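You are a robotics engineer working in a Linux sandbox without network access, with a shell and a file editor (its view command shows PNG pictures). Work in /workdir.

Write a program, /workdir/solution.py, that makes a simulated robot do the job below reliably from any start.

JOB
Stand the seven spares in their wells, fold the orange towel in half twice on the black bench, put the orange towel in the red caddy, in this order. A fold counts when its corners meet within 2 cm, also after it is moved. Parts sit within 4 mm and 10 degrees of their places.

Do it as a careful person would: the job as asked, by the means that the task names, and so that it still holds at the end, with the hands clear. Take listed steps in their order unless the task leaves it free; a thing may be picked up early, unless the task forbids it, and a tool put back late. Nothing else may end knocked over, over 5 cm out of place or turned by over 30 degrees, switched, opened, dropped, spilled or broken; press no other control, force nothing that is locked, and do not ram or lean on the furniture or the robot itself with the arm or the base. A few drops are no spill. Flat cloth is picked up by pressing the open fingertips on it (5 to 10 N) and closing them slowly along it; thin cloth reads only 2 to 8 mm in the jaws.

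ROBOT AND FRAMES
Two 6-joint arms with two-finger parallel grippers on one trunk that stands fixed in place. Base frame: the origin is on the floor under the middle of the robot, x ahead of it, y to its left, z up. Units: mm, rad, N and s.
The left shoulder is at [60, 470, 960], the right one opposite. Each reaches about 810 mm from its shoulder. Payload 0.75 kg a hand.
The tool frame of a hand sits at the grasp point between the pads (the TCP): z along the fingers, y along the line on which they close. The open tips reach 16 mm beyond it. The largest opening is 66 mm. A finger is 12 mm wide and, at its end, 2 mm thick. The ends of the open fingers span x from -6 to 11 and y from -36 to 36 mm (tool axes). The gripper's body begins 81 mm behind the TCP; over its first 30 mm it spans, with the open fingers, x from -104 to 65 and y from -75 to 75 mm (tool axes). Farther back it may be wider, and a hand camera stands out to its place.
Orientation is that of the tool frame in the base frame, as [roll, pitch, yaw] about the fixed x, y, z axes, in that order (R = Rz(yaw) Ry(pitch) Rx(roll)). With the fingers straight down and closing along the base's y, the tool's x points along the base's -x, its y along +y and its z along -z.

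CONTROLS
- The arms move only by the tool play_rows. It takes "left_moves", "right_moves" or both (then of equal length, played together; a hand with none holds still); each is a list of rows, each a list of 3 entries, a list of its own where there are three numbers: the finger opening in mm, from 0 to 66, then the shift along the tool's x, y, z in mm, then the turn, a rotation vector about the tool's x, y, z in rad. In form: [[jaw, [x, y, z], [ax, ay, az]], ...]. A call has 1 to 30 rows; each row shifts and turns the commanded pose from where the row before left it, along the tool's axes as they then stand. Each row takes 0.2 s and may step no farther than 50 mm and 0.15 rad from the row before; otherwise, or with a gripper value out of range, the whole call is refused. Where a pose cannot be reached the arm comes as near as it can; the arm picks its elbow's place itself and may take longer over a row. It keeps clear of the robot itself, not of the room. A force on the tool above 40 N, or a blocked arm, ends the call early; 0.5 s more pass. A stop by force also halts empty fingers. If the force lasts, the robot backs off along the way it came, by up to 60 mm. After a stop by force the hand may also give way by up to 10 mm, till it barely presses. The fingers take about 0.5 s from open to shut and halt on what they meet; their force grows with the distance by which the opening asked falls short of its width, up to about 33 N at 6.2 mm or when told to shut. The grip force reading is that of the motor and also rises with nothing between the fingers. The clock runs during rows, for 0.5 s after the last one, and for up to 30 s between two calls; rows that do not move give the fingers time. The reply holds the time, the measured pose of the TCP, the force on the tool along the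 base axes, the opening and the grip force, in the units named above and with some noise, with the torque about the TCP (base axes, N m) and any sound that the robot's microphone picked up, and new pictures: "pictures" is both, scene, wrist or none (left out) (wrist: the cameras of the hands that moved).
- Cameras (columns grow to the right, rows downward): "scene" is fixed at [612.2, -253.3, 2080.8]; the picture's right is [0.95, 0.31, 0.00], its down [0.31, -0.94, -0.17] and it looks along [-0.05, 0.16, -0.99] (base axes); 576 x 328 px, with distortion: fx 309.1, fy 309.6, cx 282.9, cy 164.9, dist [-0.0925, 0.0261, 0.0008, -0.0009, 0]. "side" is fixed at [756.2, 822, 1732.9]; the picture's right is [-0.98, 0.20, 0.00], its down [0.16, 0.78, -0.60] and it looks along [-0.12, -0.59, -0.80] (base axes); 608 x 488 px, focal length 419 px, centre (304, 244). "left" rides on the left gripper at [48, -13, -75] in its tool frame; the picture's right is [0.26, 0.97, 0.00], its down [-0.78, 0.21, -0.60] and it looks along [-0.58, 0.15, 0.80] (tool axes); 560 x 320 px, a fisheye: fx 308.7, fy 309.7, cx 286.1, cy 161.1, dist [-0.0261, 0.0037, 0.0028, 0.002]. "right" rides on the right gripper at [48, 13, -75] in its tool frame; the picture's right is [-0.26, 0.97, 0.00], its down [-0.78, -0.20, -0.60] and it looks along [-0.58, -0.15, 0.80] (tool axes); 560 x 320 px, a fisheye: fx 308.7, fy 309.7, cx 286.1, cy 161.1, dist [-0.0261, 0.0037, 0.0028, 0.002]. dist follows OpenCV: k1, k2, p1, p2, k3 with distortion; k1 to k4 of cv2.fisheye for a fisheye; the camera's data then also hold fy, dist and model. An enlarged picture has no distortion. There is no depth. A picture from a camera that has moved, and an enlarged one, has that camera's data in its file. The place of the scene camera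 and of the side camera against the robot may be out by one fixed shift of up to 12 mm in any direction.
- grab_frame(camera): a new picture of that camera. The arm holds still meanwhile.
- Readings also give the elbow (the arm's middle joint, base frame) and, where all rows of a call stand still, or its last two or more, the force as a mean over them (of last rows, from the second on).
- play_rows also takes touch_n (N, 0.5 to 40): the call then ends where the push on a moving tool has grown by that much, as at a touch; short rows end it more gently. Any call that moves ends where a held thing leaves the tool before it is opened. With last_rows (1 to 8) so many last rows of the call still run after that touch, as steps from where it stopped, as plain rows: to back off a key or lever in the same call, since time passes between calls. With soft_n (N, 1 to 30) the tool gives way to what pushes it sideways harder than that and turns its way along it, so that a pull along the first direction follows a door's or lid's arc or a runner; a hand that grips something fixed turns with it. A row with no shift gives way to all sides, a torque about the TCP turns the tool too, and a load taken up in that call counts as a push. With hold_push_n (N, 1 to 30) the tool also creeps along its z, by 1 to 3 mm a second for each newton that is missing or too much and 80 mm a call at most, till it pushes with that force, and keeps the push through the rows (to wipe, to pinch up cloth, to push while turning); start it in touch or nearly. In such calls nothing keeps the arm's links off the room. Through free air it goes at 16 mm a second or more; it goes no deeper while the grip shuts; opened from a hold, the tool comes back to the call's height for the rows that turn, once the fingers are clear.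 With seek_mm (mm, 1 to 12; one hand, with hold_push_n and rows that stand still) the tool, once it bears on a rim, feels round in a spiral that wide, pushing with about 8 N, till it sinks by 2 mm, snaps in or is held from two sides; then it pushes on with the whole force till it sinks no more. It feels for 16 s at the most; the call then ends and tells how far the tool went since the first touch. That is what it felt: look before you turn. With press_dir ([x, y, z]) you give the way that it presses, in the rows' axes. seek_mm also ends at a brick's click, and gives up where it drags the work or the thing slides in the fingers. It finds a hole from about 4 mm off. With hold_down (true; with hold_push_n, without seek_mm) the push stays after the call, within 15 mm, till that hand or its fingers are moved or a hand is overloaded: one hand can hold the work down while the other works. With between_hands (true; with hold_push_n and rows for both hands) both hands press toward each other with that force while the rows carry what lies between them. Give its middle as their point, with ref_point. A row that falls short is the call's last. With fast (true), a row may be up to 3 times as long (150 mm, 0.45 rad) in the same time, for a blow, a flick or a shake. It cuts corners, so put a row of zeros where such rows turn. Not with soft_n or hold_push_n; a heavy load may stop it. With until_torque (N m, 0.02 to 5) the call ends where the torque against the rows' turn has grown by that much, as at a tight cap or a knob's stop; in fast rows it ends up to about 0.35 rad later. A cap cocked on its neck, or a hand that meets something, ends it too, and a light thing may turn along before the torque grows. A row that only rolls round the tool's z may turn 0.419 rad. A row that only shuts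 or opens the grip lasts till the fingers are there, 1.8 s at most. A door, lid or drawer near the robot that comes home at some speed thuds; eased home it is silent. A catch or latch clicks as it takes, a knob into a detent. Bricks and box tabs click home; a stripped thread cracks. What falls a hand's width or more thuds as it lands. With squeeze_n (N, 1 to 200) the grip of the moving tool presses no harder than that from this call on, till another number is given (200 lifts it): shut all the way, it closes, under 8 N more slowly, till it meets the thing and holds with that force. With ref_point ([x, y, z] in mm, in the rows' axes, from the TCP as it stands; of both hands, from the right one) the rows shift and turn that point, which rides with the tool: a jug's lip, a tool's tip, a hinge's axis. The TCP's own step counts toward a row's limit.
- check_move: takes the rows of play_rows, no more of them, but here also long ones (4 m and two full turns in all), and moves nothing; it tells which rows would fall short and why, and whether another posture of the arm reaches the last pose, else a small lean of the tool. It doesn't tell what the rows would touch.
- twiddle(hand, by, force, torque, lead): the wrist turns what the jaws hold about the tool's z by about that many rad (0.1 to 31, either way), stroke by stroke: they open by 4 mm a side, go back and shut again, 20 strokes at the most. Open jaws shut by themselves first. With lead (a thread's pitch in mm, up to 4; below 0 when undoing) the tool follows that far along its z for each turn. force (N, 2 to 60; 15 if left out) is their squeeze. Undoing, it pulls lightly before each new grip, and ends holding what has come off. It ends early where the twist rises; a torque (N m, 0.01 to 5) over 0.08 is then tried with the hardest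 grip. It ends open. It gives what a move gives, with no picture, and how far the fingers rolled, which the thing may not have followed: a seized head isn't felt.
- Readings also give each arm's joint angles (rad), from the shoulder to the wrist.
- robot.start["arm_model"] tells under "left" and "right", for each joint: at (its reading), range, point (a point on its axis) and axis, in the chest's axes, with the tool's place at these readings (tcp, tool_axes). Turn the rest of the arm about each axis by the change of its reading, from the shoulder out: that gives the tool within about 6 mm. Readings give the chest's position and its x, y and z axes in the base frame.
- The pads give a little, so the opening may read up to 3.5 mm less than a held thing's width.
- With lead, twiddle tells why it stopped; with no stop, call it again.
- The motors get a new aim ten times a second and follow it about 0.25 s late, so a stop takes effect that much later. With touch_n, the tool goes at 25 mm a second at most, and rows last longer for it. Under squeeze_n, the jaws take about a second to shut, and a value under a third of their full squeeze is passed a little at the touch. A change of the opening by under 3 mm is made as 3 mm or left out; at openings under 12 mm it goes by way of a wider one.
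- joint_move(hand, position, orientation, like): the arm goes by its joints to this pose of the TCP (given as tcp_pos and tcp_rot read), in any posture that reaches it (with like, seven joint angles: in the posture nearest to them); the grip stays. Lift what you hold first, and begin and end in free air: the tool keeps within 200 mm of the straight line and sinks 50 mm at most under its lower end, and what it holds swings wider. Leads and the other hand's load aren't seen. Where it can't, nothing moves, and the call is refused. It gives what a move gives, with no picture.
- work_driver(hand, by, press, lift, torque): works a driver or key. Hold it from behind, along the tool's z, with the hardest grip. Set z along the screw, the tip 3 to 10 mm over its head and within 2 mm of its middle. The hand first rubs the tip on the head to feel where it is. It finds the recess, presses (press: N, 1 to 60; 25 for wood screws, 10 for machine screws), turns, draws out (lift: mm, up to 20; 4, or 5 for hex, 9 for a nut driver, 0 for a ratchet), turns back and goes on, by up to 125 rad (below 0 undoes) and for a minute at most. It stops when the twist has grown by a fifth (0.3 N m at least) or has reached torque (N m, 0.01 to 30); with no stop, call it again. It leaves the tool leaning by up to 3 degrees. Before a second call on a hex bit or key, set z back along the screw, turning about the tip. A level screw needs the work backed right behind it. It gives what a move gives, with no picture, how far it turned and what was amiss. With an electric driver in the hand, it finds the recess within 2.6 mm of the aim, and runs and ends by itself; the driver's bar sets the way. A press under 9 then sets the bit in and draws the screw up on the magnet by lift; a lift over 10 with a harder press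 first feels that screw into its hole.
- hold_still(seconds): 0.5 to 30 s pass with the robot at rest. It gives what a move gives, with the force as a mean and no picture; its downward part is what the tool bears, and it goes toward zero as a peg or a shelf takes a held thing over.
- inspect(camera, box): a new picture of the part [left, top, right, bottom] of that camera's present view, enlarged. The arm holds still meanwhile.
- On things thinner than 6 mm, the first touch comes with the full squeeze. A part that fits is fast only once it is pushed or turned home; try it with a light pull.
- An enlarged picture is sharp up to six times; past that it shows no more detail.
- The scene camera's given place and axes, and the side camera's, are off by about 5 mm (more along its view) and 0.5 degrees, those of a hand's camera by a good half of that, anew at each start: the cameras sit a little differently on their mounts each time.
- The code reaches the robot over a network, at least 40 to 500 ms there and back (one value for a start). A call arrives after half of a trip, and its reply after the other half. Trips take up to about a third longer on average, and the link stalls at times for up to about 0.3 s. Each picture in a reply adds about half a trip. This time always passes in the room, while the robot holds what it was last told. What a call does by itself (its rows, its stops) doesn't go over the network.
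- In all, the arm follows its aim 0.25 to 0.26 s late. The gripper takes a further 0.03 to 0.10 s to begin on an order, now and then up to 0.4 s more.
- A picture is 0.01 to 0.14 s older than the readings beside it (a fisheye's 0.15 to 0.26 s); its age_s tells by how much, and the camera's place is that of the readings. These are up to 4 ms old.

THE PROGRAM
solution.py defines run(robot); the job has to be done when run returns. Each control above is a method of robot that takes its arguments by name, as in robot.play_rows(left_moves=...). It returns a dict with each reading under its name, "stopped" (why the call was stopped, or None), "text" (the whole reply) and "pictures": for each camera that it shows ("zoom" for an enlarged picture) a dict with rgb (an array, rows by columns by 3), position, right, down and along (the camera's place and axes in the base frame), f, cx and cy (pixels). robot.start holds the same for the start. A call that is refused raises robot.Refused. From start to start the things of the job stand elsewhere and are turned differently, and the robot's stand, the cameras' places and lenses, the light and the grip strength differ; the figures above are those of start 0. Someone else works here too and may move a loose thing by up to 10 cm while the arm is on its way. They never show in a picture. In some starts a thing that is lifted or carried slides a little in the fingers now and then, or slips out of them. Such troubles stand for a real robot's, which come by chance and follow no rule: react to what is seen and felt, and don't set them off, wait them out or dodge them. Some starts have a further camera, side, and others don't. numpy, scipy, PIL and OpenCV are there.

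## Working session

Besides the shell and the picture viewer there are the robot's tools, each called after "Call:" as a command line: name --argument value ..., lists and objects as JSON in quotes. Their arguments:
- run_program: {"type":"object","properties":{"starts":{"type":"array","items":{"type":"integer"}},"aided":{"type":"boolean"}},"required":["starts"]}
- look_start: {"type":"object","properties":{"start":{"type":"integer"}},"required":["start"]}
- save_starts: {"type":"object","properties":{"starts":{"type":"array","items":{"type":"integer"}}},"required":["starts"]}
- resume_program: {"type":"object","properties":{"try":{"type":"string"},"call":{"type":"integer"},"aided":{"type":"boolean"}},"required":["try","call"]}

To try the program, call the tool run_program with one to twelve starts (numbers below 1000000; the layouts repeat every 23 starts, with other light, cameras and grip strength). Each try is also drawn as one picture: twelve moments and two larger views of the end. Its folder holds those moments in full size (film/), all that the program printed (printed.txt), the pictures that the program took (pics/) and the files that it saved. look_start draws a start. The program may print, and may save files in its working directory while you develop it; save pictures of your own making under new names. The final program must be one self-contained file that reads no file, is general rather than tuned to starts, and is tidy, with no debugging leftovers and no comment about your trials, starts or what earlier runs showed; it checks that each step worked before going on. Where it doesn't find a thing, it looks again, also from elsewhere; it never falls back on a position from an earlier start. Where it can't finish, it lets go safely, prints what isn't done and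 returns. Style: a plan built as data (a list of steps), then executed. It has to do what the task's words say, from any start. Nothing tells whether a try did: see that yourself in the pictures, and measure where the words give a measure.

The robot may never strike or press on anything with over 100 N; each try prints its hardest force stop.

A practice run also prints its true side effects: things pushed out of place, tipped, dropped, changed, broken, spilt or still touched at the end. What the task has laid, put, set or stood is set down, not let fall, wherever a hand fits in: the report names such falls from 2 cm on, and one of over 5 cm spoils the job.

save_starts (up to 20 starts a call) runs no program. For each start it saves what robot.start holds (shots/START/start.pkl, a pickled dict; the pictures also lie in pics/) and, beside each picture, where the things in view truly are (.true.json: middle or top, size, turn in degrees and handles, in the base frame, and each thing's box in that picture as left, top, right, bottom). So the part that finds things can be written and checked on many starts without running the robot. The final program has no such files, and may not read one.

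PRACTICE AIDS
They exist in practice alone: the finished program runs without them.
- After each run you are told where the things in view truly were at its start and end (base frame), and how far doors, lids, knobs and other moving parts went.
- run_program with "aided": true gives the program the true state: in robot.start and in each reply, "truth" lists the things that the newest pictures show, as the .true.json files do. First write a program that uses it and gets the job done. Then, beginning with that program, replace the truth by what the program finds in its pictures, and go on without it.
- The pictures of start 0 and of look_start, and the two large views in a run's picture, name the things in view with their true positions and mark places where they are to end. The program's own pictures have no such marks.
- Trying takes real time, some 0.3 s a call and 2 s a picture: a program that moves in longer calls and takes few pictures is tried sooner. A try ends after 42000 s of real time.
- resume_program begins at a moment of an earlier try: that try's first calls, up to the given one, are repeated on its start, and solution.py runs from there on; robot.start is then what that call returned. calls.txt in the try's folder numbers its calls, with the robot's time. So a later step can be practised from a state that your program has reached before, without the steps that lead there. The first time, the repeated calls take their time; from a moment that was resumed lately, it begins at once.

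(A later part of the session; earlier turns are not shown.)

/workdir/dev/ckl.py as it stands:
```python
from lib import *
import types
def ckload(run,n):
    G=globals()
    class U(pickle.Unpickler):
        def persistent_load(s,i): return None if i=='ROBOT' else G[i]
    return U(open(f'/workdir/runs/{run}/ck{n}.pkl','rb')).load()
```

```bash
cd /workdir; cat src/88_cloth_handling.py; cat src/70_rig.py
```

```text
# ---------------------------------------------------------------- handling cloth

TIP = FINGER_SECTIONS[0, 0]
LEAST_CLOTH = 1.2  # the opening under which the jaws hold no cloth
PINCH_FROM_END, PINCH_JAW, PINCH_PUSH, SLIDE_PUSH = 27.0, 50.0, 9.0, 4.0
SCOOP_ROLL, CLAMP_ROLL, CARRY_ROLL = 0.95, 0.8, 0.1
GRIP_DEPTH, GRIP_INSET = 30.0, 38.0  # how far from a folded towel's end and from its open side the fingertips clamp it


def tips_at(point, facing, roll=0.0, pitch=0.0, aside=0.0):
    """The tool pose with the fingertips at a point, swung to the left of facing by roll and along it by pitch."""
    R = turn(facing * roll) @ hand_axes(heading(facing), facing * pitch)
    return Pose(point - R @ [0, aside, TIP] + UP * 5 * abs(math.sin(pitch)), R)


def first_in_reach(arm, routes):
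    """The first of these lists of poses that the arm takes with ease, or else the easiest."""
    routes = list(routes)
    eases = [min(arm.ease(*route), 0.05) for route in routes]
    note("reach", arm.name, int(np.argmax(eases)), max(eases)) if max(eases) < 0.05 else None
    if max(eases) < -0.05:
        raise Mishap(f"the towel is out of the {arm.name} arm's reach")
    return routes[int(np.argmax(eases))]


def rolled(arm, point, facing, roll, pitch):
    """The pose with the fingertips at a point that comes as near to this roll as the arm allows."""
    changes = sorted(np.arange(-1, 1, 0.04), key=abs)
    return first_in_reach(arm, ([tips_at(point, facing, roll + change, pitch)] for change in changes))[0]


def end_borders(corners, inward, depth=100):
    """The two sides at an end of the towel and that end itself, each as a line with the cloth to its left."""
    (near, far), across = corners, unit(corners[1] - corners[0])
    lines = [(near + depth * inward, near + 8 * inward), (far + 8 * inward, far + depth * inward),
             (near + 8 * across, far - 8 * across)]
    return [line[::int(np.sign(np.cross(across, inward)[2]))] for line in lines]


def find_corners(view, borders, thickness, reach):
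    """The corners at which an end of the towel meets its sides, in a picture; borders tells about where these lie."""
    *sides, end = edges = [cloth_side(view, *line, thickness, reach) for line in borders]
    if None in edges:
        raise Mishap("the towel isn't where it was seen")
    found = np.array([crossing(side, end) for side in sides])
    tag(what="end", corners=found)
    note("end", view.source[0], found[:, :2].ravel(), (found - [crossing(b, borders[-1]) for b in borders[:-1]])[:, :2].ravel())
    return found


def end_viewpoint(work, arm, borders):
    """The pose from which the hand's camera sees an end of the towel best: unhidden, from close by and not from one side."""
    lens, middle, things, boxes = work.rig.lens(arm), np.mean(borders[-1], axis=0), obstacles(work), hand_boxes(arm.jaw)
    lens.hidden = finger_shade(lens, arm.mount, arm.jaw, 6)
    border, inward = np.array([np.linspace(*line, 8) for line in borders]), np.cross(UP, unit(borders[-1][1] - middle))

    def merit(pose):
        lens.pose = pose * arm.mount
        away = lens.pose.p - middle
        if arm.ease(pose) < -0.05 or abs(arm.polar(pose)[5]) > 2.2 or clearance(work, arm, pose, boxes, things) < 24:
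            return -np.inf
        gaps = np.arccos(np.max(unit(border - lens.pose.p) @ unit(things - lens.pose.p).T, axis=2)) * length(away)
        seen = np.mean(in_sight(lens, lens.pixels(border), 20) & (gaps > 7), axis=1)
        return (min(arm.ease(pose), 0.05) * 10 + 2 * min(seen.min(), 0.75) + 0.3 * seen.mean() - length(away) / 800
                - 0.5 * abs(np.cross(inward, away)[2]) / away[2] + work.dither(0.04))

    return max((aimed(arm, middle + height * UP - back * way, middle + ahead * way)
                for way in map(level, heading(inward) + np.arange(20) * math.pi / 10)
                for height in (240, 300) for back in range(20, 300, 50) for ahead in (0, 60, 120)), key=merit)


def sight_corners(work, arm, borders, thickness):
    """Looks with the hand's camera where exactly the corners at an end of the towel are."""
    rig, arm.jaw = work.rig, OPEN
    rig.park(*[other for other in rig.arms if other is not arm])
    rig.swing(arm, end_viewpoint(work, arm, borders), rest=2)
    return find_corners(rig.look(arm), borders, thickness, 16)


def free_pitches(work, point, facing):
    """The pitches at which a hand can press on the cloth at this point and stay clear of the spares."""
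    things, boxes = obstacles(work), hand_boxes(OPEN)
    return [0.0, *itertools.takewhile(lambda pitch: box_gap(boxes, tips_at(point, facing, 0, pitch).inverse()(things)) > 0,
                                      np.arange(0.05, 1, 0.05))]


def pressing_ease(work, arm, point, facing):
    """With how much ease the arm presses on the cloth at this point, at the best of its free pitches."""
    return max(arm.ease(tips_at(point, facing, 0, pitch)) for pitch in free_pitches(work, point, facing))


def press_cloth(rig, goals, jaw, push):
    """Presses the fingertips on the cloth at these poses, coming from just above them."""
    for arm in goals:
        arm.jaw = jaw
    above = {arm: goal.shifted(UP * 18) for arm, goal in goals.items()}
    rig.lines({arm: [pose] for arm, pose in above.items()}, rest=2)
    rig.settle(above, 1.5, 2)
    rig.lines({arm: [arm.goal.shifted(-UP * 16)] for arm in goals}, 40.0, touching=True)
    rig.play({arm: [None] * 8 for arm in goals}, hold_push_n=push, squeeze_n=200)
    note("pressed", [(goal.inverse() * arm.pose).p for arm, goal in goals.items()])


def slide_cloth(work, strokes):
    """Slides the cloth, or its top layer, under the fingertips; each arm's stroke is a point and a shift."""
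    rig = work.rig
    starts = {arm: first_in_reach(arm, ([tips_at(point + part * shift, arm.outward(point), 0, pitch) for part in (0, 1)]
                                        for pitch in free_pitches(work, point, arm.outward(point))))[0]
              for arm, (point, shift) in strokes.items()}
    rig.follow({arm: arm.swing_to(arm.raised(start, 150)) for arm, start in starts.items()})
    press_cloth(rig, starts, 16.0, SLIDE_PUSH)
    ends = {arm: arm.pose.p + shift for arm, (_, shift) in strokes.items()}
    for _ in range(2):
        rig.lines({arm: [arm.goal.shifted(at_height(end - arm.pose.p, 0))] for arm, end in ends.items()}, 40.0, rest=2,
                  touching=True, hold_push_n=SLIDE_PUSH)
    note("slid", [(strokes[arm][1], arm.pose.p - end) for arm, end in ends.items()])
    rig.lines({arm: [arm.pose.shifted(UP * 20), arm.raised(arm.pose, 150)] for arm in strokes})


def pinch(work, goals):
    """Presses the open fingertips on the flat cloth at these poses and closes them slowly along it, till each hand holds it."""
    rig, arms = work.rig, list(goals)
    rig.follow({arm: arm.swing_to(arm.raised(goals[arm], 150)) for arm in arms})
    for jaw in (PINCH_JAW, PINCH_JAW + 8, OPEN):
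        press_cloth(rig, {arm: goals[arm] for arm in arms}, jaw, PINCH_PUSH)
        jaws = [*np.arange(jaw, 0, -4), 0, 0, 0]
        rig.play({arm: [None] * len(jaws) for arm in arms}, jaws, hold_push_n=PINCH_PUSH)
        rig.grip(arms, 0.0)
        note("pinched", [((goals[arm].inverse() * arm.pose).p, arm.width) for arm in arms])
        rig.lines({arm: [goals[arm].shifted(UP * 20)] for arm in arms}, 50.0, rest=2)
        arms = [arm for arm in arms if arm.width < LEAST_CLOTH]
        if not arms:
            break
    check_cloth(*goals)


def imbalance(work, arm, across, inward):
    """Looks how much more of the towel lies beyond the pinching fingers than before them."""
    view, tips = work.rig.look(arm), at_height(arm.pose(TIP * UP), work.bench)
    corners = tips - PINCH_FROM_END * inward + np.outer([-108, 108], across)
    sides = [cloth_side(view, *line, CLOTH, 30) for line in end_borders(corners, inward, 55)[:2]]
    if None in sides:
        raise Mishap("the towel's sides aren't where they should be")
    note("sides", [(np.mean(side, axis=0) - tips) @ across for side in sides])
    return 2 * (np.mean(sides, axis=(0, 1)) - tips) @ across


def check_cloth(*arms):
    for arm in arms:
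        if arm.width < LEAST_CLOTH:
            raise Mishap(f"the {arm.name} hand has no hold of the towel")
        arm.least_width = LEAST_CLOTH


def scoop(work, arm, near, far, inward, inset, wanted_pitch=0.0):
    """Slips a finger under the rounded fold at an end of the towel, slides it along that end and clamps all layers.

    Returns the way from the near corner to the fingertips, and the pitch at which the hand holds that end level.
    """
    rig, side, arm.jaw = work.rig, np.sign(np.cross(far - near, inward)[2]), OPEN
    facing, grip = side * np.cross(inward, UP), near + inset * unit(far - near)
    stops = [far - 7 * facing + depth * inward + height * UP for depth, height in ((-15, 150), (-15, 14), (-15, 3), (18, 0))]
    stops.append(grip + (GRIP_DEPTH - 4) * inward)
    high, low, down, entered, under, clamp = first_in_reach(arm, (
        [tips_at(stop, facing, side * SCOOP_ROLL, pitch, -side * (OPEN / 2 + 1)) for stop in stops]
        + [tips_at(grip + GRIP_DEPTH * inward + 12 * UP, facing, side * CLAMP_ROLL, pitch, -side * 3)]
        for pitch in sorted(np.arange(-0.48, 0.5, 0.04), key=lambda pitch: abs(pitch - wanted_pitch))))
    rig.swing(arm, high)
    rig.line(arm, low)
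    rig.line(arm, arm.goal.nudged(down.minus(arm.pose)), 40.0, touching=True)
    rig.press(arm, 2, 6)
    note("scoop down", arm.pose.p - down.p)
    rig.line(arm, arm.goal.shifted(at_height(entered.p - arm.pose.p, 0)), 50.0, touching=True, **arm.bearing_down(2))
    note("entered", arm.pose.p - entered.p)
    rig.lines({arm: [under.shifted(UP * 3 - 14 * facing - 12 * inward), under.shifted(UP * 3)]}, 60.0, touching=True)
    note("scoop in", arm.pose.p - under.p)
    border = cloth_side(rig.look(arm), *(near + 34 * inward, near + 6 * inward)[::int(side)], 2 * CLOTH, 14)
    dragged = min((border[1] - near) @ facing, 3) if border else 0
    note("dragged", dragged)
    start, parts = arm.goal, np.minimum(np.arange(1, 11) / 8, 1)
    rig.play({arm: [arm.command(start.toward(clamp, min(1.1 * part, 1))) for part in parts]}, list(OPEN * (1 - parts)),
             squeeze_n=200)
    note("clamped", arm.pose.p - clamp.p, arm.width)
    peek(work, arm)
    check_cloth(arm)
    return at_height(arm.pose(TIP * UP) - near - dragged * facing, 0), math.asin(clamp.R[:, 2] @ facing)


def poke(work, arm, point, facing, start, end):
    """Moves the shut fingertips from start to end and back; each is a distance ahead of a point and a height over it."""
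    rig, arm.jaw = work.rig, 0.0
    high, first, last = first_in_reach(arm, (
        [tips_at(point + ahead * facing + height * UP, facing, 0, pitch) for ahead, height in ((start[0], 130), start, end)]
        for pitch in np.arange(0.1, 0.8, 0.04)))
    rig.swing(arm, high)
    rig.line(arm, first, 80.0)
    rig.line(arm, arm.goal.nudged(last.minus(arm.pose)), 25.0, rest=2, touching=True)
    note("squared", end, arm.pose.p - last.p)
    peek(work, arm)
    rig.lines({arm: [first, high]})


# ---------------------------------------------------------------- moving and looking

HANDS = ("left", "right")
OPEN = 66.0
FINGERS_DOWN = np.diag([-1.0, 1.0, -1.0])


class Unfinished(Exception):
    """A step can't be completed."""


class Mishap(Exception):
    """A move went otherwise than planned; the step may be tried again after a new look."""


def hand_axes(facing, lean=(0.0, 0.0, 0.0)):
    """Fingers down with the camera looking along the heading facing, then leaned so that the tips swing along lean."""
    return turn(np.cross(lean, UP)) @ about_z(facing) @ FINGERS_DOWN


class Arm:
    """One arm's state. Poses are true ones, save aim, which is the pose last commanded."""

    def __init__(self, name, link, survey):
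        self.name, self.link, self.survey = name, link, survey
        self.jaw, self.aim, self.trim = OPEN, None, np.zeros(6)
        self.least_width = None  # the opening under which what it holds is lost
        self.sag = np.array([0.011, 0.055, 0.009])
        self.doubt = np.diag([0, 0, 0, 0, 0, 0, 0.003, 0.015, 0.002]) ** 2

    def read(self, reply):
        self.read_pose = Pose(reply[self.name + "_tcp_pos"],
                              Rotation.from_euler("xyz", reply[self.name + "_tcp_rot"]).as_matrix())
        self.q = self.link.inverse(self.read_pose)
        self.width = reply[self.name + "_width"]
        self.force = np.array(reply.get(self.name + "_mean force", reply[self.name + "_contact_force"]))

    @property
    def offsets(self):
        return self.survey["joints", self.name]

    @property
    def pose(self):
        return self.link.forward(self.q + self.offsets).shifted(self.survey["base", self.name])

    def joints_for(self, pose):
        """What the joints read when the tool truly stands at this pose."""
        return self.link.inverse(pose.shifted(-self.survey["base", self.name])) - self.offsets

    def loads(self, q):
        """How far each of the sag's terms lets the joints hang below their command."""
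        loads = np.zeros((6, 3))
        loads[1, :2] = 1.0, length((self.link.chain(q)[1][4] - self.link.shoulder)[:2]) / 1000 - 0.4
        loads[2, 2] = math.sin(q[1] + q[2])
        return loads

    def stiction(self, q):
        """By how much each joint trails its command, in rad; the shoulder's friction grows with its load."""
        return np.array([4, max(11 + 30 * self.loads(q)[1, 1], 6), 5, 1.5, 1.5, 3.5]) / 1000

    def droop(self, q):
        return self.loads(q) @ self.sag

    def command(self, pose):
        q = self.joints_for(pose)
        return q - self.droop(q)

    @property
    def goal(self):
        """The true pose that the present command asks for."""
        q = self.link.inverse(self.aim) - self.trim
        return self.link.forward(q + self.droop(q) + self.offsets).shifted(self.survey["base", self.name])

    def row(self, q, jaw):
        """The row that takes the command to these joint angles and this opening; None keeps either as it is."""
        step = np.zeros(6) if q is None else (self.aim.inverse() * self.link.forward(q)).minus(Pose())
        step /= max(1, length(step[:3]) / 49, length(step[3:]) / 0.145)
        self.aim = self.aim * Pose().nudged(step)
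        if jaw is not None:
            self.jaw, self.least_width = float(np.clip(jaw, 0, OPEN)), None
        return [self.jaw, np.round(step[:3], 4).tolist(), np.round(step[3:], 6).tolist()]

    def forget_aim(self):
        """Guesses the command from the readings, after the robot has changed it by itself."""
        self.aim, self.trim = self.link.forward(self.q - self.droop(self.q)), np.zeros(6)
        self.doubt = block_diag(np.diag([12, 12, 12, 0.025, 0.025, 0.025]) ** 2, self.doubt[6:, 6:])

    def forget_depth(self, way):
        """Guesses from the readings how far the robot has moved the command along this way in order to press."""
        self.aim = self.aim.shifted(way * ((self.pose.p - self.goal.p) @ way))
        self.doubt[:3, :3] += np.outer(way, way) * 8 ** 2 + np.eye(3)

    def learn_aim(self):
        """With the hand at rest in free air, corrects the command and the sag by the readings."""
        q = self.link.inverse(self.aim) - self.trim
        jacobian = self.link.jacobian(q)
        slope = np.column_stack([np.eye(6), jacobian @ self.loads(q)])
        noise = jacobian * (0.004 + 0.5 * (self.stiction(q) - np.abs(self.trim)))
        gain = self.doubt @ slope.T @ np.linalg.inv(slope @ self.doubt @ slope.T + noise @ noise.T)
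        step = gain @ jacobian @ (self.q - q - self.droop(q))
        self.aim, self.sag = self.aim.nudged(step[:6]), self.sag + step[6:]
        self.doubt = self.doubt - gain @ slope @ self.doubt

    def bearing_down(self, force):
        """The options under which the hand keeps pushing straight down."""
        return {"hold_push_n": force, "press_dir": (-self.aim.R[2]).tolist()}

    def ease(self, *poses):
        return min(self.link.ease(pose) for pose in poses)

    def radius(self, points):
        return np.linalg.norm((np.asarray(points) - self.link.shoulder)[..., :2], axis=-1)

    def outward(self, point):
        return unit(at_height(np.asarray(point) - self.link.shoulder, 0))

    def polar(self, pose):
        """A pose as bearing, radius and height round the waist, with the hand's lean and spin against that bearing."""
        away = pose.p - self.link.shoulder
        R = about_z(-heading(away)) @ pose.R
        axis = np.cross(-UP, R[:, 2])
        swing = unit(axis) * math.atan2(length(axis), -R[2, 2])
        return np.array([heading(away), length(away[:2]), pose.p[2], swing[0], swing[1],
                         heading(-(turn(-swing) @ R)[:, 0])])

    def from_polar(self, polar):
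        bearing, radius, z, swing_x, swing_y, spin = polar
        return Pose(at_height(self.link.shoulder + radius * level(bearing), z),
                    about_z(bearing) @ turn([swing_x, swing_y, 0]) @ about_z(spin) @ FINGERS_DOWN)

    def line_to(self, *stops):
        poses = [self.goal, *stops]

        def path(s):
            leg = min(int(s * len(stops)), len(stops) - 1)
            return poses[leg].toward(poses[leg + 1], s * len(stops) - leg)
        return path

    def swing_to(self, *stops):
        polars = np.array([self.polar(pose) for pose in (self.goal, *stops)])
        return lambda s: self.from_polar([np.interp(s * len(stops), range(len(polars)), part) for part in polars.T])

    def raised(self, pose, by):
        """The pose lifted, and drawn in as far as the arm's reach asks."""
        pose = pose.shifted(UP * by)
        wrist = pose.p - self.link.hand * pose.R[:, 2] - self.link.shoulder
        excess = length(wrist[:2]) - math.sqrt((self.link.span - 10) ** 2 - wrist[2] ** 2)
        return pose.shifted(-max(excess, 0) * unit(at_height(wrist, 0)))

    def rest_pose(self):
        """Folded over the robot's own stand, out of the overhead camera's way."""
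        return self.from_polar([-math.copysign(1.45, self.link.shoulder[1]), 230, self.link.shoulder[2] + 70, 0, 0, 0])


class Rig:
    """The robot's controls, in calibrated terms."""

    def __init__(self, robot):
        self.robot, start = robot, robot.start
        links = {hand: Linkage(start["arm_model"][hand], start["chest position"]) for hand in HANDS}
        self.survey = Survey(links)
        self.arms = [Arm(hand, links[hand], self.survey) for hand in HANDS]
        self.lenses = {name: View(picture) for name, picture in start["pictures"].items()}
        self.read(start)
        for arm in self.arms:
            arm.forget_aim()
            arm.mount = arm.read_pose.inverse() * self.lenses[arm.name].pose

    def read(self, reply):
        self.reply = reply
        for arm in self.arms:
            arm.read(reply)

    def play(self, commands, jaws=None, **options):
        """Plays lists of joint commands, one list per arm, with a list of openings for all."""
        first, count = 0, len(next(iter(commands.values())))
        jaws = [None] * count if jaws is None else jaws
        while first < count:
            part = slice(first, first + 30)
            moves = {arm.name + "_moves": list(map(arm.row, joints[part], jaws[part])) for arm, joints in commands.items()}
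            self.read(self.robot.play_rows(**moves, **options))
            stopped = self.reply["stopped"]
            if "hold_push_n" not in options and any(length(arm.goal.p - arm.pose.p) > 50 for arm in commands):
                stopped = stopped or "the arm did not follow"
            if stopped:
                note("STOPPED", stopped[:90], [arm.width for arm in commands])
            for arm in commands:
                if stopped or "out of reach" in self.reply["text"]:
                    arm.forget_aim()
                elif "hold_push_n" in options:
                    arm.forget_depth(arm.aim.R @ options.get("press_dir", UP))
            for arm in commands:
                if arm.least_width and arm.width < arm.least_width:
                    arm.least_width = None
                    raise Mishap(f"the {arm.name} hand lost its hold")
            if stopped and "held thing" not in stopped:
                raise Mishap(stopped)
            first += int(re.search(r"row (\d+)", stopped + " row 30")[1]) if stopped else 30

    def follow(self, paths, speed=200.0, rest=1, touching=False, **options):
        """Moves arms together along paths, each a function from 0..1 to true poses, easing in and out."""
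        marks = np.linspace(0, 1, 41)
        cost = np.full(40, 1e-6)
        for path in paths.values():
            poses = [path(s) for s in marks]
            steps = np.array([b.minus(a) for a, b in zip(poses, poses[1:])])
            cost = np.maximum.reduce([cost, np.linalg.norm(steps[:, :3], axis=1) / (0.2 * speed),
                                      np.linalg.norm(steps[:, 3:], axis=1) / min(0.125, speed / 1000)])
        total = np.append(0, np.cumsum(cost))
        count = int(math.ceil(total[-1])) + 2
        pace = np.minimum(1, np.minimum(np.arange(count) + 1, count - np.arange(count)) / 3)
        stations = np.interp(np.cumsum(pace) / pace.sum() * total[-1], total, marks)
        commands = {}
        for arm, path in paths.items():
            before, commands[arm] = arm.command(path(0)), []
            for s in stations:
                q = arm.command(path(s))
                slack = arm.stiction(q)
                arm.trim, before = np.clip(arm.trim + 300 * slack * (q - before), -slack, slack), q
                commands[arm].append(q + arm.trim)
            commands[arm] += commands[arm][-1:] * rest
        self.play(commands, **options)
        if not touching:
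            for arm in paths:
                arm.learn_aim()

    def line(self, arm, pose, speed=120.0, **options):
        self.follow({arm: arm.line_to(pose)}, speed, **options)

    def lines(self, routes, speed=90.0, **options):
        self.follow({arm: arm.line_to(*poses) for arm, poses in routes.items()}, speed, **options)

    def swing(self, arm, pose, speed=210.0, **options):
        self.follow({arm: arm.swing_to(pose)}, speed, **options)

    def settle(self, goals, within=1.5, tries=4):
        """Corrects the commands till each arm stands at its goal."""
        for _ in range(tries):
            errors = {arm: goal.minus(arm.pose) for arm, goal in goals.items()}
            paths = {arm: arm.line_to(arm.goal.nudged(0.8 * error)) for arm, error in errors.items()
                     if length(error * [1, 1, 0.5, 40, 40, 40]) > within}
            if not paths:
                return
            self.follow(paths, 60.0)

    def grip(self, arms, jaw, rows=3, **options):
        self.play({arm: [None] * rows for arm in arms}, [jaw] * rows, **options)

    def press(self, arm, force, rows):
        """Lets the hand creep straight down till it pushes with this force."""
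        self.play({arm: [None] * rows}, **arm.bearing_down(force))

    def park(self, *arms):
        """Draws arms up and in, then round to their rest."""
        paths = {}
        for arm in arms:
            rest = arm.rest_pose()
            if length(arm.pose.p - rest.p) > 40:
                paths[arm] = arm.swing_to(arm.from_polar([arm.polar(arm.goal)[0], *arm.polar(rest)[1:]]), rest)
        if paths:
            self.follow(paths, 210.0, rest=0)

    def calibrated(self, view, arm):
        """Gives a picture its camera's true pose and, for a hand's camera, the fingers' shade."""
        view.source = (arm.name, arm.q, arm.mount) if arm else ("scene", None, self.lenses["scene"].pose)
        self.survey.refresh(view)
        if arm:
            view.hidden = finger_shade(view, arm.pose.inverse() * view.pose, arm.width, 2.5)
        return view

    def look(self, arm=None):
        """A new picture from an arm's camera, or from the overhead one."""
        name = arm.name if arm else "scene"
        reply = self.robot.grab_frame(camera=name)
        return self.with_pose(View(reply["pictures"][name]), arm)

    def with_pose(self, view, arm):
        if arm:
            arm.q = arm.link.inverse(view.pose * arm.mount.inverse())
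        return self.calibrated(view, arm)

    def enlarged(self, middle, half, arm=None):
        name = arm.name if arm else "scene"
        size = self.lenses[name].size
        middle = np.clip(middle, 0, size)
        box = np.concatenate([np.maximum(middle - half, 0), np.minimum(middle + half, size)])
        reply = self.robot.inspect(camera=name, box=[int(round(v)) for v in box])
        return self.with_pose(View(reply["pictures"]["zoom"]), arm)

    def lens(self, arm=None):
        """A camera's whole view from where it now stands, to reckon with; its picture is an old one."""
        return self.calibrated(copy.copy(self.lenses[arm.name if arm else "scene"]), arm)

    def zoom(self, points, arm=None, margin=15.0):
        """An enlarged picture that takes in these points."""
        wide = self.lens(arm)
        pixels = wide.pixels(np.atleast_2d(points))
        pad = margin * wide.focal[0] / length(np.mean(np.atleast_2d(points), axis=0) - wide.pose.p)
        half = np.maximum(np.ptp(pixels, axis=0) / 2 + pad, wide.size / 12)
        return self.enlarged((pixels.min(axis=0) + pixels.max(axis=0)) / 2, half, arm)

    def overview(self, points):
        """A sharp overhead picture of these points, stitched from enlarged tiles."""
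        wide = self.lens()
        pixels = np.clip(wide.pixels(points), 0, wide.size)
        half, rim = wide.size / [12, 8.6], 5
        counts = np.ceil((np.ptp(pixels, axis=0) + 1) / (2 * (half - rim)))
        low = (pixels.min(axis=0) + pixels.max(axis=0)) / 2 - counts * (half - rim)
        tiles = np.unique((pixels - low) // (2 * (half - rim)), axis=0)
        return stitched([self.enlarged(low + (2 * tile + 1) * (half - rim), half) for tile in tiles])
```

```bash
cd /workdir; cat dev/t104.py; cat dev/ed.py; cat mk.sh; cat dev/y7.py | head -150; grep -n "MISHAP\|sweep\|found\|CK\|ck" runs/156_start480/notes.txt | head -60
```

```text
from ckl import *
run,s,ck,name=sys.argv[1],int(sys.argv[2]),int(sys.argv[3]),sys.argv[4]
L=load(run,s); w=ckload(os.path.basename(rundir(run,s)),ck); shape=SPARES[name]
t=truths(L)[TN[name]]; c=np.array(t['centre'])+(w.caddy.p-tcaddy(truths(L)).p); print(t['centre'],t['yaw'],t['tilt'],c,w.bench)
V=[]
for n,g,T in mosaics(L):
    if n>ck and len(g)>6: V.append((n,stitched([lview(o) for o in g]))); break
V+=[(n,lview(o)) for n,nm,k,o in numbered(L) if V[0][0]<n<V[0][0]+14 and o.get('arm')]
ims=[];lab=[]
for n,v in V:
    if not v.holds(v.pixels(c),5): continue
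    fits=spot_spare(without_caddy(w,v),shape,places_near(w,c,30),FALLEN)
    print(n,[(round(f.likeness,2),round(f.score,2),round(float(colour_match(v,shape,f.pose)[0]),2),round(f.share,2),round(length(shape.middle(f.pose)-c))) for f in fits[:3]])
    P=c+45*np.array([[1,1,0],[-1,-1,0]]); ims.append(crop(v,P,300,pad=20)); lab.append(str(n))
    if fits: f=fits[0]; ims.append(crop(v,P,300,draw(v,f.pose(shape.edges(f.pose.inverse()(v.pose.p))[0])),pad=20)); lab.append('')
mont(ims,4,'/workdir/view/a.png',labels=lab)
def sub(f,a,b):
    f=find(f); s=open(f).read(); assert s.count(a)==1,(f,a[:80],s.count(a)); open(f,'w').write(s.replace(a,b))
def find(f):
    import glob
    return f if '/' in f else glob.glob('/workdir/src/'+f+'*')[0]
def swap(f,name,new):
    """replace top-level def/class, or 'Class.method'"""
    import ast
    f=find(f); s=open(f).read(); body=ast.parse(s).body
    for part in name.split('.'):
        node=[n for n in body if getattr(n,'name',None)==part][0]; body=node.body
    L=s.split('\n'); a=min([node.lineno]+[d.lineno for d in node.decorator_list])-1; b=node.end_lineno
    if not new:
        while b<len(L)-1 and not L[b].strip(): b+=1
    open(f,'w').write('\n'.join(L[:a]+(new.rstrip('\n').lstrip('\n').split('\n') if new else [])+L[b:]))
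#!/bin/bash
cd /workdir; cat src/*.py > /tmp/all.py; python3 dev/lint.py /tmp/all.py || { echo "def run(robot): pass" > solution.py; exit 1; }
cat src/*.py dev/x_base.py dev/$1 > solution.py; echo "$2" >> solution.py; python3 -m py_compile solution.py
import traceback
def run(robot):
    r=Rec(robot)
    try:
        first=0
        if globals().get("VARIANTS"): variant(*VARIANTS)
        if globals().get('RESUME'):
            run_,n,first=RESUME(robot) if callable(RESUME) else RESUME; w=restore(r,run_,n)
        else:
            if 'left' not in r.start['pictures']:
                r.start=dict(r.start); r.start['pictures']={}
                for c in ('scene','left','right','side'):
                    try: r.start['pictures'].update(r.grab_frame(camera=c)['pictures'])
                    except r.Refused: print('no',c)
            w=Workplace(r)
            if globals().get('FRESH'):
                w.seated=set(SPARES)
                for step in PLAN[:3]: carry_out(w,step)
                w.spares={name: seat_of(w.caddy, name) for name in SPARES}; first=FRESH
                checkpoint(w,'fresh')
        if globals().get('EXP'): globals()[EXP](w); return
        for step in PLAN[first:globals().get('UPTO',99)]:
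            t=time.time(); c=time.process_time(); note('STEP',step.what)
            try: carry_out(w,step)
            except Unfinished as e: note('UNFINISHED',e); print('UNFINISHED',step.what,e); break
            checkpoint(w,'%.0fs'%(time.time()-t))
    except Exception: note(traceback.format_exc()); print(traceback.format_exc()[-90:])
    finally: save()

_mm=mismatches
def mismatches(w):
    R=list(_mm(w)); t=truths(LOG[-1][2]).get('orange towel')
    if t:
        c=np.array(t['own_corners']); out=[]
        for ij,inward in(([3,2],-w.towel.along),([0,1],w.towel.along)):
            lo,hi=c[ij] if w.one_handed else c[ij[::-1]]; out+=[(hi-lo)@w.towel.across,(hi-lo)@inward]
        note('REL true',np.round(out),'seen',np.round(np.ravel(R))); tag(hems=w.hems,rel=out,corners=w.towel.corners,what='show')
    return R
_note=note
def note(*a):
    if a[0]=='MISHAP':
        import sys; a=(*a,[f.name+':%d'%f.lineno for f in traceback.extract_tb(sys.exc_info()[2])][1:])
    _note(*a)
def ck(w,label=''):
    checkpoint(w,label)
_st=smooth_towel
def smooth_towel(w):
    _st(w); w.turned_corners=w.one_handed; ck(w,'smooth'); w.turned_corners=False
def expF(w):
    fold_along(w); mismatches(w); ck(w)
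def expS(w):
    find_towel(w); smooth_towel(w)
2:[4] CHECKPOINT 4 23s
5:[7] CHECKPOINT 7 19s
19:[21] CHECKPOINT 21 29s
22:[46] found grease pot (0.41 [176.6 765.1 750.7][ 0.2 -0.5  0. ])
23:[46] found thermostat carton (0.76 [440.3 796.6 749.6][ 0.2 -0.2 39.7])
24:[46] found drain valve (0.31 [237.  595.5 765.6][-179.3   89.6 -146.9])
25:[46] found anode rod (0.67 [121.5 648.7 750.5][-0.2 -0.9 -0.1])
26:[46] found sealant stick (0.61 [ -2.8 656.6 750.5][ 0.5 -0.2  0. ])
27:[46] found lamp carton (0.65 [365.  840.9 750.3][ 0.4 -1.  39.8])
46:[75] CHECKPOINT 75 250s
49:[106] found thermostat carton (0.76 [440.3 796.4 750.2][ 0.2 -0.2 39.7])
50:[106] found drain valve (0.31 [237.  595.5 765.5][-179.2   89.6 -146.8])
51:[106] found anode rod (0.67 [121.5 648.7 750.5][-0.2 -0.9 -0.1])
52:[106] found sealant stick (0.61 [ -2.8 656.6 750.5][ 0.5 -0.2  0. ])
53:[106] found lamp carton (0.66 [364.8 840.7 750.3][ 0.3 -0.6 40.6])
54:[118] sweep descaler bottle None
55:[118] MISHAP stand the descaler bottle in its well the descaler bottle was not found (seat_spare:2237 search_from_hands:1794)
57:[145] found thermostat carton (0.76 [440.4 796.4 750.2][ 0.2 -0.2 39.7])
58:[145] found drain valve (0.31 [237.  595.5 765.5][-179.1   89.6 -146.7])
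59:[145] found anode rod (0.66 [121.5 648.7 750.5][-0.2 -0.9 -0.1])
60:[145] found sealant stick (0.61 [ -2.6 656.6 751.1][ 0.5 -0.2 -0. ])
61:[145] found lamp carton (0.65 [364.8 840.6 750.4][ 0.3 -0.6 40.9])
62:[157] sweep descaler bottle None
63:[157] MISHAP stand the descaler bottle in its well the descaler bottle was not found (seat_spare:2237 search_from_hands:1794)
65:[184] found thermostat carton (0.76 [440.3 796.5 749.9][ 0.2 -0.2 39.7])
66:[184] found drain valve (0.31 [237.  595.5 765.5][-179.1   89.6 -146.7])
67:[184] found anode rod (0.67 [121.5 648.7 750.5][-0.2 -0.9 -0.1])
68:[184] found sealant stick (0.61 [ -2.6 656.6 751.1][ 0.5 -0.1 -0. ])
69:[184] found lamp carton (0.66 [364.9 840.8 750.3][ 0.3 -0.8 40.2])
70:[196] sweep descaler bottle None
71:[196] MISHAP stand the descaler bottle in its well the descaler bottle was not found (seat_spare:2237 search_from_hands:1794)
73:[223] found thermostat carton (0.76 [440.4 796.4 750.2][ 0.2 -0.2 39.8])
74:[223] found drain valve (0.31 [237.  595.5 765.6][-179.2   89.6 -146.8])
75:[223] found anode rod (0.67 [121.5 648.7 750.5][-0.2 -0.9 -0.1])
76:[223] found sealant stick (0.60 [ -2.6 656.6 751.1][ 0.5 -0.1 -0. ])
77:[223] found lamp carton (0.65 [364.9 840.6 750.5][ 0.3 -0.6 40. ])
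78:[235] sweep descaler bottle None
79:[235] MISHAP stand the descaler bottle in its well the descaler bottle was not found (seat_spare:2237 search_from_hands:1794)
81:[262] found thermostat carton (0.76 [440.3 796.5 749.9][ 0.2 -0.2 39.7])
82:[262] found drain valve (0.31 [237.  595.6 765.5][-178.6   89.8 -146.2])
83:[262] found anode rod (0.67 [121.5 648.7 750.5][-0.2 -0.9 -0.1])
84:[262] found sealant stick (0.61 [ -2.6 656.6 751.1][ 0.5 -0.1 -0. ])
85:[262] found lamp carton (0.66 [364.8 840.6 750.3][ 0.3 -0.6 40.9])
86:[274] sweep descaler bottle None
87:[274] MISHAP stand the descaler bottle in its well the descaler bottle was not found (seat_spare:2237 search_from_hands:1794)
89:[301] found thermostat carton (0.76 [440.3 796.6 749.6][ 0.2 -0.2 39.7])
90:[301] found drain valve (0.31 [237.  595.5 765.5][-179.1   89.6 -146.8])
91:[301] found anode rod (0.66 [121.5 648.7 750.5][-0.2 -0.9 -0. ])
92:[301] found sealant stick (0.61 [ -2.6 656.6 751.1][ 0.5 -0.1 -0. ])
93:[301] found lamp carton (0.65 [364.8 840.6 750.4][ 0.3 -0.6 40.9])
94:[313] sweep descaler bottle None
95:[313] MISHAP stand the descaler bottle in its well the descaler bottle was not found (seat_spare:2237 search_from_hands:1794)
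97:[340] found thermostat carton (0.76 [440.4 796.4 750.2][ 0.2 -0.2 39.7])
98:[340] found drain valve (0.31 [237.  595.5 765.6][-179.2   89.6 -146.8])
99:[340] found anode rod (0.66 [121.5 648.7 750.5][-0.2 -0.9 -0. ])
100:[340] found sealant stick (0.61 [ -2.8 656.6 750.5][ 0.5 -0.2  0. ])
101:[340] found lamp carton (0.65 [364.8 840.6 750.4][ 0.3 -0.6 40.9])
102:[352] sweep descaler bottle None
103:[352] MISHAP stand the descaler bottle in its well the descaler bottle was not found (seat_spare:2237 search_from_hands:1794)
105:[379] found thermostat carton (0.76 [440.4 796.4 750.2][ 0.2 -0.2 39.7])
```

```bash
cd /workdir; cat src/86_handling.py
```

```text
# ---------------------------------------------------------------- handling the spares

OVER_ALL = 135.0  # height of the grasp point at which the fingertips pass over any spare


def nearest_twin(shape, pose, like):
    """Of the poses in which the spare looks the same, the one turned most like another."""
    if shape.round:
        local = pose.R.T @ like.R
        return pose * Pose(R=about_z(math.atan2(local[1, 0] - local[0, 1], local[0, 0] + local[1, 1])))
    return max(twins(shape, pose), key=lambda twin: np.trace(twin.R.T @ like.R))


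def travel(work, arm, tool):
    """Takes the hand over everything in its way to a pose, so high that a held spare could slide without touching."""
    rig, boxes, start = work.rig, hand_boxes(arm.width), arm.goal
    rig.park(*[other for other in rig.arms if other is not arm])
    points, lowest, sweeps = obstacles(work, work.held and work.hop.name), work.bench + OVER_ALL, [(boxes, 0, 20)]
    if work.held:
        shape, lowest = SPARES[work.hop.name], min(start.p[2], tool.p[2])
        load, slide = work.held(shape.spots[0]), shape.top(start * work.held) - start.p[2] + 16
        sweeps.append((np.array([[load.min(axis=0), load.max(axis=0)]]), slide, 6))
    for height in lowest + np.arange(0, 200, 8):
        ends = [arm.raised(end, max(height - end.p[2], 0)) for end in (start, tool)]
        poses = [arm.from_polar(polar) for polar in np.linspace(arm.polar(ends[0]), arm.polar(ends[1]), 30)]
        if all(clearance(work, arm, pose.shifted(-UP * drop), body, points) > room
               for body, drop, room in sweeps for pose in poses):
            break
    speed, sinks = 110.0 if work.held else 200.0, ends[1].p[2] > tool.p[2] + 3
    if ends[0].p[2] > start.p[2] + 3:
        rig.line(arm, ends[0], speed, rest=0)
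    rig.swing(arm, ends[1] if sinks else tool, speed, rest=0 if sinks else 2)
    if sinks:
        rig.line(arm, tool, 0.7 * speed, rest=2)


def rise(work, arm):
    """Lifts a hand clear of everything on the bench."""
    if arm.pose.p[2] < work.bench + OVER_ALL - 10:
        work.rig.line(arm, arm.raised(arm.pose, work.bench + OVER_ALL - arm.pose.p[2]), 100.0)


def viewpoint(work, arm, tool, target):
    """A pose above all spares, turned about like the tool, from which the hand's camera sees the target well."""
    boxes, points = hand_boxes(OPEN), obstacles(work)
    facing = heading(np.cross(tool.R[:, 1], UP))
    pitch = np.clip(math.asin(tool.R[:, 2] @ level(facing)), -0.4, 0.4)
    for facing, pitch in ((facing, pitch), (facing, pitch - 0.25), (heading(arm.outward(target)), 0.0),
                          (heading(arm.outward(target)), 0.55)):
        R = hand_axes(facing, level(facing) * pitch)
        camera, sight = R @ (arm.mount.p * [1, 0, 1]), R @ [-0.4, 0, 1]
        pose = Pose(target - camera + sight * (work.bench + OVER_ALL + camera[2] - target[2]) / sight[2], R)
        if arm.ease(pose) > 0 and clearance(work, arm, pose, boxes, points) > 10:
            break
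    return pose


def sight_spare(work, arm, name, reach):
    """Looks with the hand's camera for a spare round the place where it is expected; returns its fit or None."""
    return recognise(work, work.rig.look(arm), name, places_near(work, SPARES[name].middle(work.spares[name]), reach))


def check_hold(work, view):
    """Finds how the spare sits in the fingers, in which it may have slid, and marks what it hides of the picture."""
    tool, shape, whole = work.hop.arm.pose, SPARES[work.hop.name], copy.copy(view)
    whole.hidden = None

    def slid(slide, tilt, pivot=Pose(), hold=work.held):
        anchor = (tool * pivot * Pose(R=turn([0, tilt, 0])) * pivot.inverse() * hold).shifted(-UP * slide)
        freedom = carried(anchor.p - tool.p) @ in_axes(tool.R) @ np.diag([2.0, 1.5, 1.5, 0.015, 0.035, 0.03])
        return fit_spare(whole, shape, anchor, freedom)

    def odds(fit):
        turned = min(length(fit.pose.minus(tool * hold)[3:]) for hold in (work.held, work.as_taken))
        return fit.likeness + 0.02 if fit is fits[0] else fit.likeness / (1.1 + 0.6 * min(turned, 0.7))

    fits = [slid(slide, tilt) for slide in (0, 3, 6, 12, 19, 26, 33, -6, -12) for tilt in (0, -0.12, 0.12)]
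    fits += [slid(slide, 0, hold=work.as_taken) for slide in (-3, 0, 3, 6, 9)]
    if not likeliest(fits, 0.38 if shape.round else 0.55):
        fits += [slid(slide, tilt) for slide in (0, 7) for tilt in np.arange(-1.5, 1.6, 0.15)]
        fits += [slid(slide, tilt, Pose(work.held.p)) for slide in (0, 7) for tilt in np.arange(-0.6, 0.65, 0.1)]
    best = max(fits, key=odds)
    note("hold", fits.index(best), best.likeness, best.share, (tool.inverse() * best.pose).minus(work.held) * [1, 1, 1, 57, 57, 57])
    tag(what="held", name=work.hop.name, fit=(best.pose.p, best.pose.R))
    if best.likeness > LIKELY:
        work.held = tool.inverse() * best.pose
    hide_behind(view, shape, best.pose)


def sight_grasp(work):
    """Looks at the spare that is to be taken and returns the hand's pose for that."""
    _, arm, name, grasp, start, _ = work.hop
    if not sight_spare(work, arm, name, 24):
        give_up_place(work, name, f"the {name} isn't where it was seen")
    tool = work.spares[name] * grasp
    if length(tool.minus(start * grasp) * [1, 1, 1, 50, 50, 50]) > 20 or arm.ease(tool) < LEAST_EASE - 0.02:
        work.misses.append((name, SPARES[name].middle(start)))
        raise Mishap(f"the {name} lies otherwise than it seemed")
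    return tool


def just_over(work, tool):
    """The pose over a grasp at which the fingertips clear the spare."""
    name = work.hop.name
    return work.hop.arm.raised(tool, SPARES[name].top(work.spares[name]) + 28 - tool.p[2])


def pick_up(work, hop):
    """Looks at the spare from close by, takes it and lifts it a little."""
    rig, arm, name, shape = work.rig, hop.arm, hop.name, SPARES[hop.name]
    work.hop, work.spares[name], arm.jaw = hop, hop.start, jaw_for(shape, hop.grasp)
    travel(work, arm, viewpoint(work, arm, hop.start * hop.grasp, shape.middle(hop.start)))
    tool = sight_grasp(work)
    travel(work, arm, just_over(work, tool))
    if tool.R[2, 0] > -0.25:
        tool = sight_grasp(work)
    rig.follow({arm: arm.swing_to(just_over(work, tool), tool)}, 60.0)
    rig.settle({arm: tool}, 2.0, 2)
    note("at", arm.pose.minus(tool) * [1, 1, 1, 57, 57, 57])
    work.verified.add(name)
    rig.grip([arm], 0.0, squeeze_n=25 if shape.round else 14)
    note("shut", arm.width, rig.reply[arm.name + "_grasp_force"], arm.pose.minus(tool) * [1, 1, 1, 57, 57, 57])
    if not 2 < arm.width < width_in(shape, hop.grasp) + 4:
        give_up_place(work, name, f"the fingers missed the {name}")
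    grasp = squared(shape, work.spares[name].inverse() * arm.pose)
    work.held, arm.least_width = grasp.inverse(), min(0.5 * arm.width, 12)
    work.held.p[1] -= work.held(UP * grasp.p[2])[1]
    work.as_taken = work.held
    rig.line(arm, arm.raised(tool, 32), 80.0, rest=2)
    check_hold(work, rig.look(arm))


def let_go(work):
    """Opens the fingers round a spare that rests, and lifts them clear of it."""
    rig, arm, name, shape = work.rig, work.hop.arm, work.hop.name, SPARES[work.hop.name]
    work.spares[name], work.held, tool = arm.pose * work.held, None, arm.pose
    rig.grip([arm], jaw_for(shape, work.hop.grasp), 2)
    rig.line(arm, just_over(work, tool), 70.0, rest=0)
    travel(work, arm, viewpoint(work, arm, tool, shape.middle(work.spares[name])))


def misplacement(work, place):
    """How far the held spare is from this pose."""
    return (work.hop.arm.pose * work.held).minus(place)


def check_load(work, place):
    """Looks whether the spare can be put on a place as it is now held, and returns the picture."""
    arm, name, view = work.hop.arm, work.hop.name, work.rig.look(work.hop.arm)
    check_hold(work, view)
    tool = place * work.held.inverse()
    if arm.ease(tool) < LEAST_EASE - 0.02 or clearance(work, arm, tool, hand_boxes(arm.width), obstacles(work, name)) < -4:
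        raise Mishap(f"the {name} slid in the fingers")
    return view


def carry_over(work, place, height):
    """Takes the held spare to this height over a place and returns a picture of it there."""
    travel(work, work.hop.arm, work.hop.arm.raised(place * work.held.inverse(), height))
    return check_load(work, place)


def steer(work, place, height, speed):
    """Moves the held spare to a height over a place."""
    arm = work.hop.arm
    foot = (arm.goal * work.held).nudged(-misplacement(work, place)).shifted(UP * height)
    work.rig.line(arm, foot * work.held.inverse(), speed, rest=2)
    note("steer", height, misplacement(work, place) * [1, 1, 1, 57, 57, 57], arm.force)


def inch(work, aside, drop):
    """Lowers the held spare and swings its foot aside from the wrist, whose joints stick least."""
    arm, goal = work.hop.arm, work.hop.arm.goal
    wrist = Pose(goal(-UP * arm.link.hand))
    lever = goal(work.held.p) - wrist.p
    swing = np.cross(UP, aside) / lever[2]
    pose = wrist * Pose(R=turn(swing)) * wrist.inverse() * goal
    work.rig.line(arm, pose.shifted(-UP * (drop + np.cross(swing, lever)[2])), 30.0, rest=0, touching=True)


def feel_in(work, place):
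    """Lowers the held spare in small steps, keeping it over a well; tells whether its foot passed the rim."""
    arm, free = work.hop.arm, work.hop.arm.force[2]
    for step in range(14):
        error = misplacement(work, place)[:3]
        note("inch", error, arm.force)
        if error[2] < WELL_DEPTH - 5:
            return True
        if arm.force[2] > free + 5:
            return False
        aligned = length(error[:2]) < 0.7 + 0.1 * step or abs(error[2] - WELL_DEPTH - 1) > 3.5
        inch(work, -0.8 * at_height(error, 0) * (error[2] > WELL_DEPTH - 2), 2.5 * aligned)
    return False


def set_down(work, place):
    """Carries the held spare to a free place and lets it go once it bears."""
    rig, arm, name = work.rig, work.hop.arm, work.hop.name
    carry_over(work, place, 30)
    steer(work, place, 6, 50.0)
    rig.press(arm, 2.5, 7)
    note("down", misplacement(work, place) * [1, 1, 1, 57, 57, 57], arm.force)
    let_go(work)
    fit = sight_spare(work, arm, name, 70)
    if not fit or abs(math.acos(min(fit.pose.R[2, 2], 1)) - math.acos(min(place.R[2, 2], 1))) > 0.06:
        work.bad_spots.append(place.p)


def sight_well(work, view, near):
    """The held spare's pose in its well, as this picture shows the rack."""
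    fit = Fit(view, caddy_edges, work.caddy, work.survey.freedom(view, work.caddy.p, work.caddy_key, loose(1, 1, 0.5)))
    tag(caddy=(fit.pose.p, fit.pose.R))
    note("well", fit.score, fit.share, fit.strain, fit.pose(well_mouth(work.hop.name)) - work.caddy(well_mouth(work.hop.name)))
    if fit.score < 0.1 + 0.04 * min(fit.strain, 2.5):
        raise Mishap("the caddy isn't where it was seen")
    return nearest_twin(SPARES[work.hop.name], seat_of(fit.pose, work.hop.name), near)


def insert(work):
    """Carries the held spare to its well, feels it in and lets it go once it stands on the well's floor."""
    rig, arm, name = work.rig, work.hop.arm, work.hop.name
    place = sight_well(work, carry_over(work, work.hop.goal, WELL_DEPTH + 26), work.hop.goal)
    for attempt in range(12):
        steer(work, place, WELL_DEPTH + 8, 40.0)
        place = sight_well(work, check_load(work, place), place)
        upright = length(misplacement(work, place)[3:]) < 0.07 + 0.01 * attempt
        if upright and feel_in(work, place.shifted(0.7 * math.sqrt(max(attempt - 1, 0)) * level(2.4 * attempt))):
            inch(work, np.zeros(3), misplacement(work, place)[2] - 8)
            rig.press(arm, 3, 7)
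            if misplacement(work, place)[2] > 3:
                check_hold(work, rig.look(arm))
            note("in", attempt, misplacement(work, place) * [1, 1, 1, 57, 57, 57], arm.force)
            if misplacement(work, place)[2] < 5 + attempt / 4:
                let_go(work)
                confirm_seat(work, rig.look(arm), name)
                return
        rig.line(arm, arm.pose.shifted(UP * (WELL_DEPTH + 18 - misplacement(work, place)[2])), 50.0)
    raise Mishap(f"the {name} didn't go into its well")


def confirm_seat(work, view, name):
    """Notes whether a picture shows the spare upright and all the way down in its well."""
    seat = seat_of(work.caddy, name)
    for other in work.seated - {name}:
        if length(work.spares[other].p - view.pose.p) < length(seat.p - view.pose.p):
            hide_behind(view, SPARES[other], work.spares[other])
    fit, *proud = [fit_spare(view, SPARES[name].in_well(), seat.shifted(UP * height), loose(1.5, 1.5, 1.5, 0.025, 0.04), 0.25)
                   for height in (0, 14, WELL_DEPTH)]
    good = likeliest([fit, *proud], 1.1 * LIKELY) is fit and fit.strain < 4.5
    tag(what="seat", name=name, fit=(fit.pose.p, fit.pose.R))
    note("seat", name, good, fit.likeness, fit.share, fit.strain, fit.pose.minus(seat) * [1, 1, 1, 57, 57, 57])
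    if good:
        work.seated.add(name)
        work.spares[name] = seat
    else:
        work.seated.discard(name)
    return good


def inspect_seat(work, name):
    """Looks from close by whether a spare stands in its well."""
    arm, target = rack_arm(work), SPARES[name].middle(seat_of(work.caddy, name))
    arm.jaw, across_row = OPEN, heading(arm.outward(target) + 2 * work.caddy.R[:, 1]) + work.dither(0.1)
    travel(work, arm, viewpoint(work, arm, Pose(R=hand_axes(across_row)), target))
    return confirm_seat(work, work.rig.look(arm), name)


def lay_aside(work):
    """Puts the held spare down on a free spot: upright, unless it has turned too far in the fingers."""
    arm, name, shape = work.hop.arm, work.hop.name, SPARES[work.hop.name]
    spot, boxes, points = free_spot(work, name, [arm], 450), hand_boxes(jaw_for(shape, work.hop.grasp)), obstacles(work, name)
    places = [twin for rests in shape.stances.values() for rest in rests for angle in np.radians(range(0, 360, 15))
              for twin in twins(shape, spot * Pose(R=about_z(angle)) * rest)]

    def cost(place):
        tool = place * work.held.inverse()
        return min(awkwardness(work, arm, tool, boxes, points), 100 + 50 * (tool.R[2, 2] - arm.ease(tool))) - 10 * place.R[2, 2]

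    set_down(work, min(places, key=cost))


def seat_spare(work, name):
    """Brings a spare to its well, by as many carries as that takes; a neighbour that is in the way goes first."""
    for carries in range(8):
        if name in work.seated:
            return
        take_stock(work)
        seat = seat_of(work.caddy, name)
        if name in work.verified and length(work.spares.get(name, seat).p - seat.p) < 30 and inspect_seat(work, name):
            return
        if name not in work.spares:
            search_from_hands(work, name)
        apart = {other: length(pose.p - work.spares[name].p) for other, pose in work.spares.items()}
        queue = [other for other in sorted(apart, key=apart.get) if apart[other] < 150 and other not in work.seated]
        hop = next(filter(None, (next_hop(work, other, 6 + 3 * carries) for other in queue)), None)
        if not hop:
            give_up_place(work, name, f"no hand can get at the {name}")
        note("HOP", hop.name, hop.arm.name, hop.cost, hop.start, hop.goal, hop.grasp)
        pick_up(work, hop)
        if length(hop.goal.p - seat_of(work.caddy, hop.name).p) < 1:
            insert(work)
        else:
            set_down(work, hop.goal)
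    raise Mishap(f"the {name} isn't in its well yet")


def check_seats(work):
    """Looks at each well, and seats a spare again that doesn't stand in it."""
    check_caddy(work)
    amiss = [name for name in SPARES if not inspect_seat(work, name)]
    for name in amiss:
        seat_spare(work, name)
    if amiss and work.attempt < 4:
        raise Mishap(f"the {' and the '.join(amiss)} had to be seated again")


def check_spares_stayed(work):
    """Looks whether the spares still stand in their wells, and draws the arms back."""
    amiss = [name for name in SPARES if not inspect_seat(work, name)]
    work.rig.park(*work.arms)
    if amiss:
        raise Mishap(f"the {' and the '.join(amiss)} can't be seen in the well")
```

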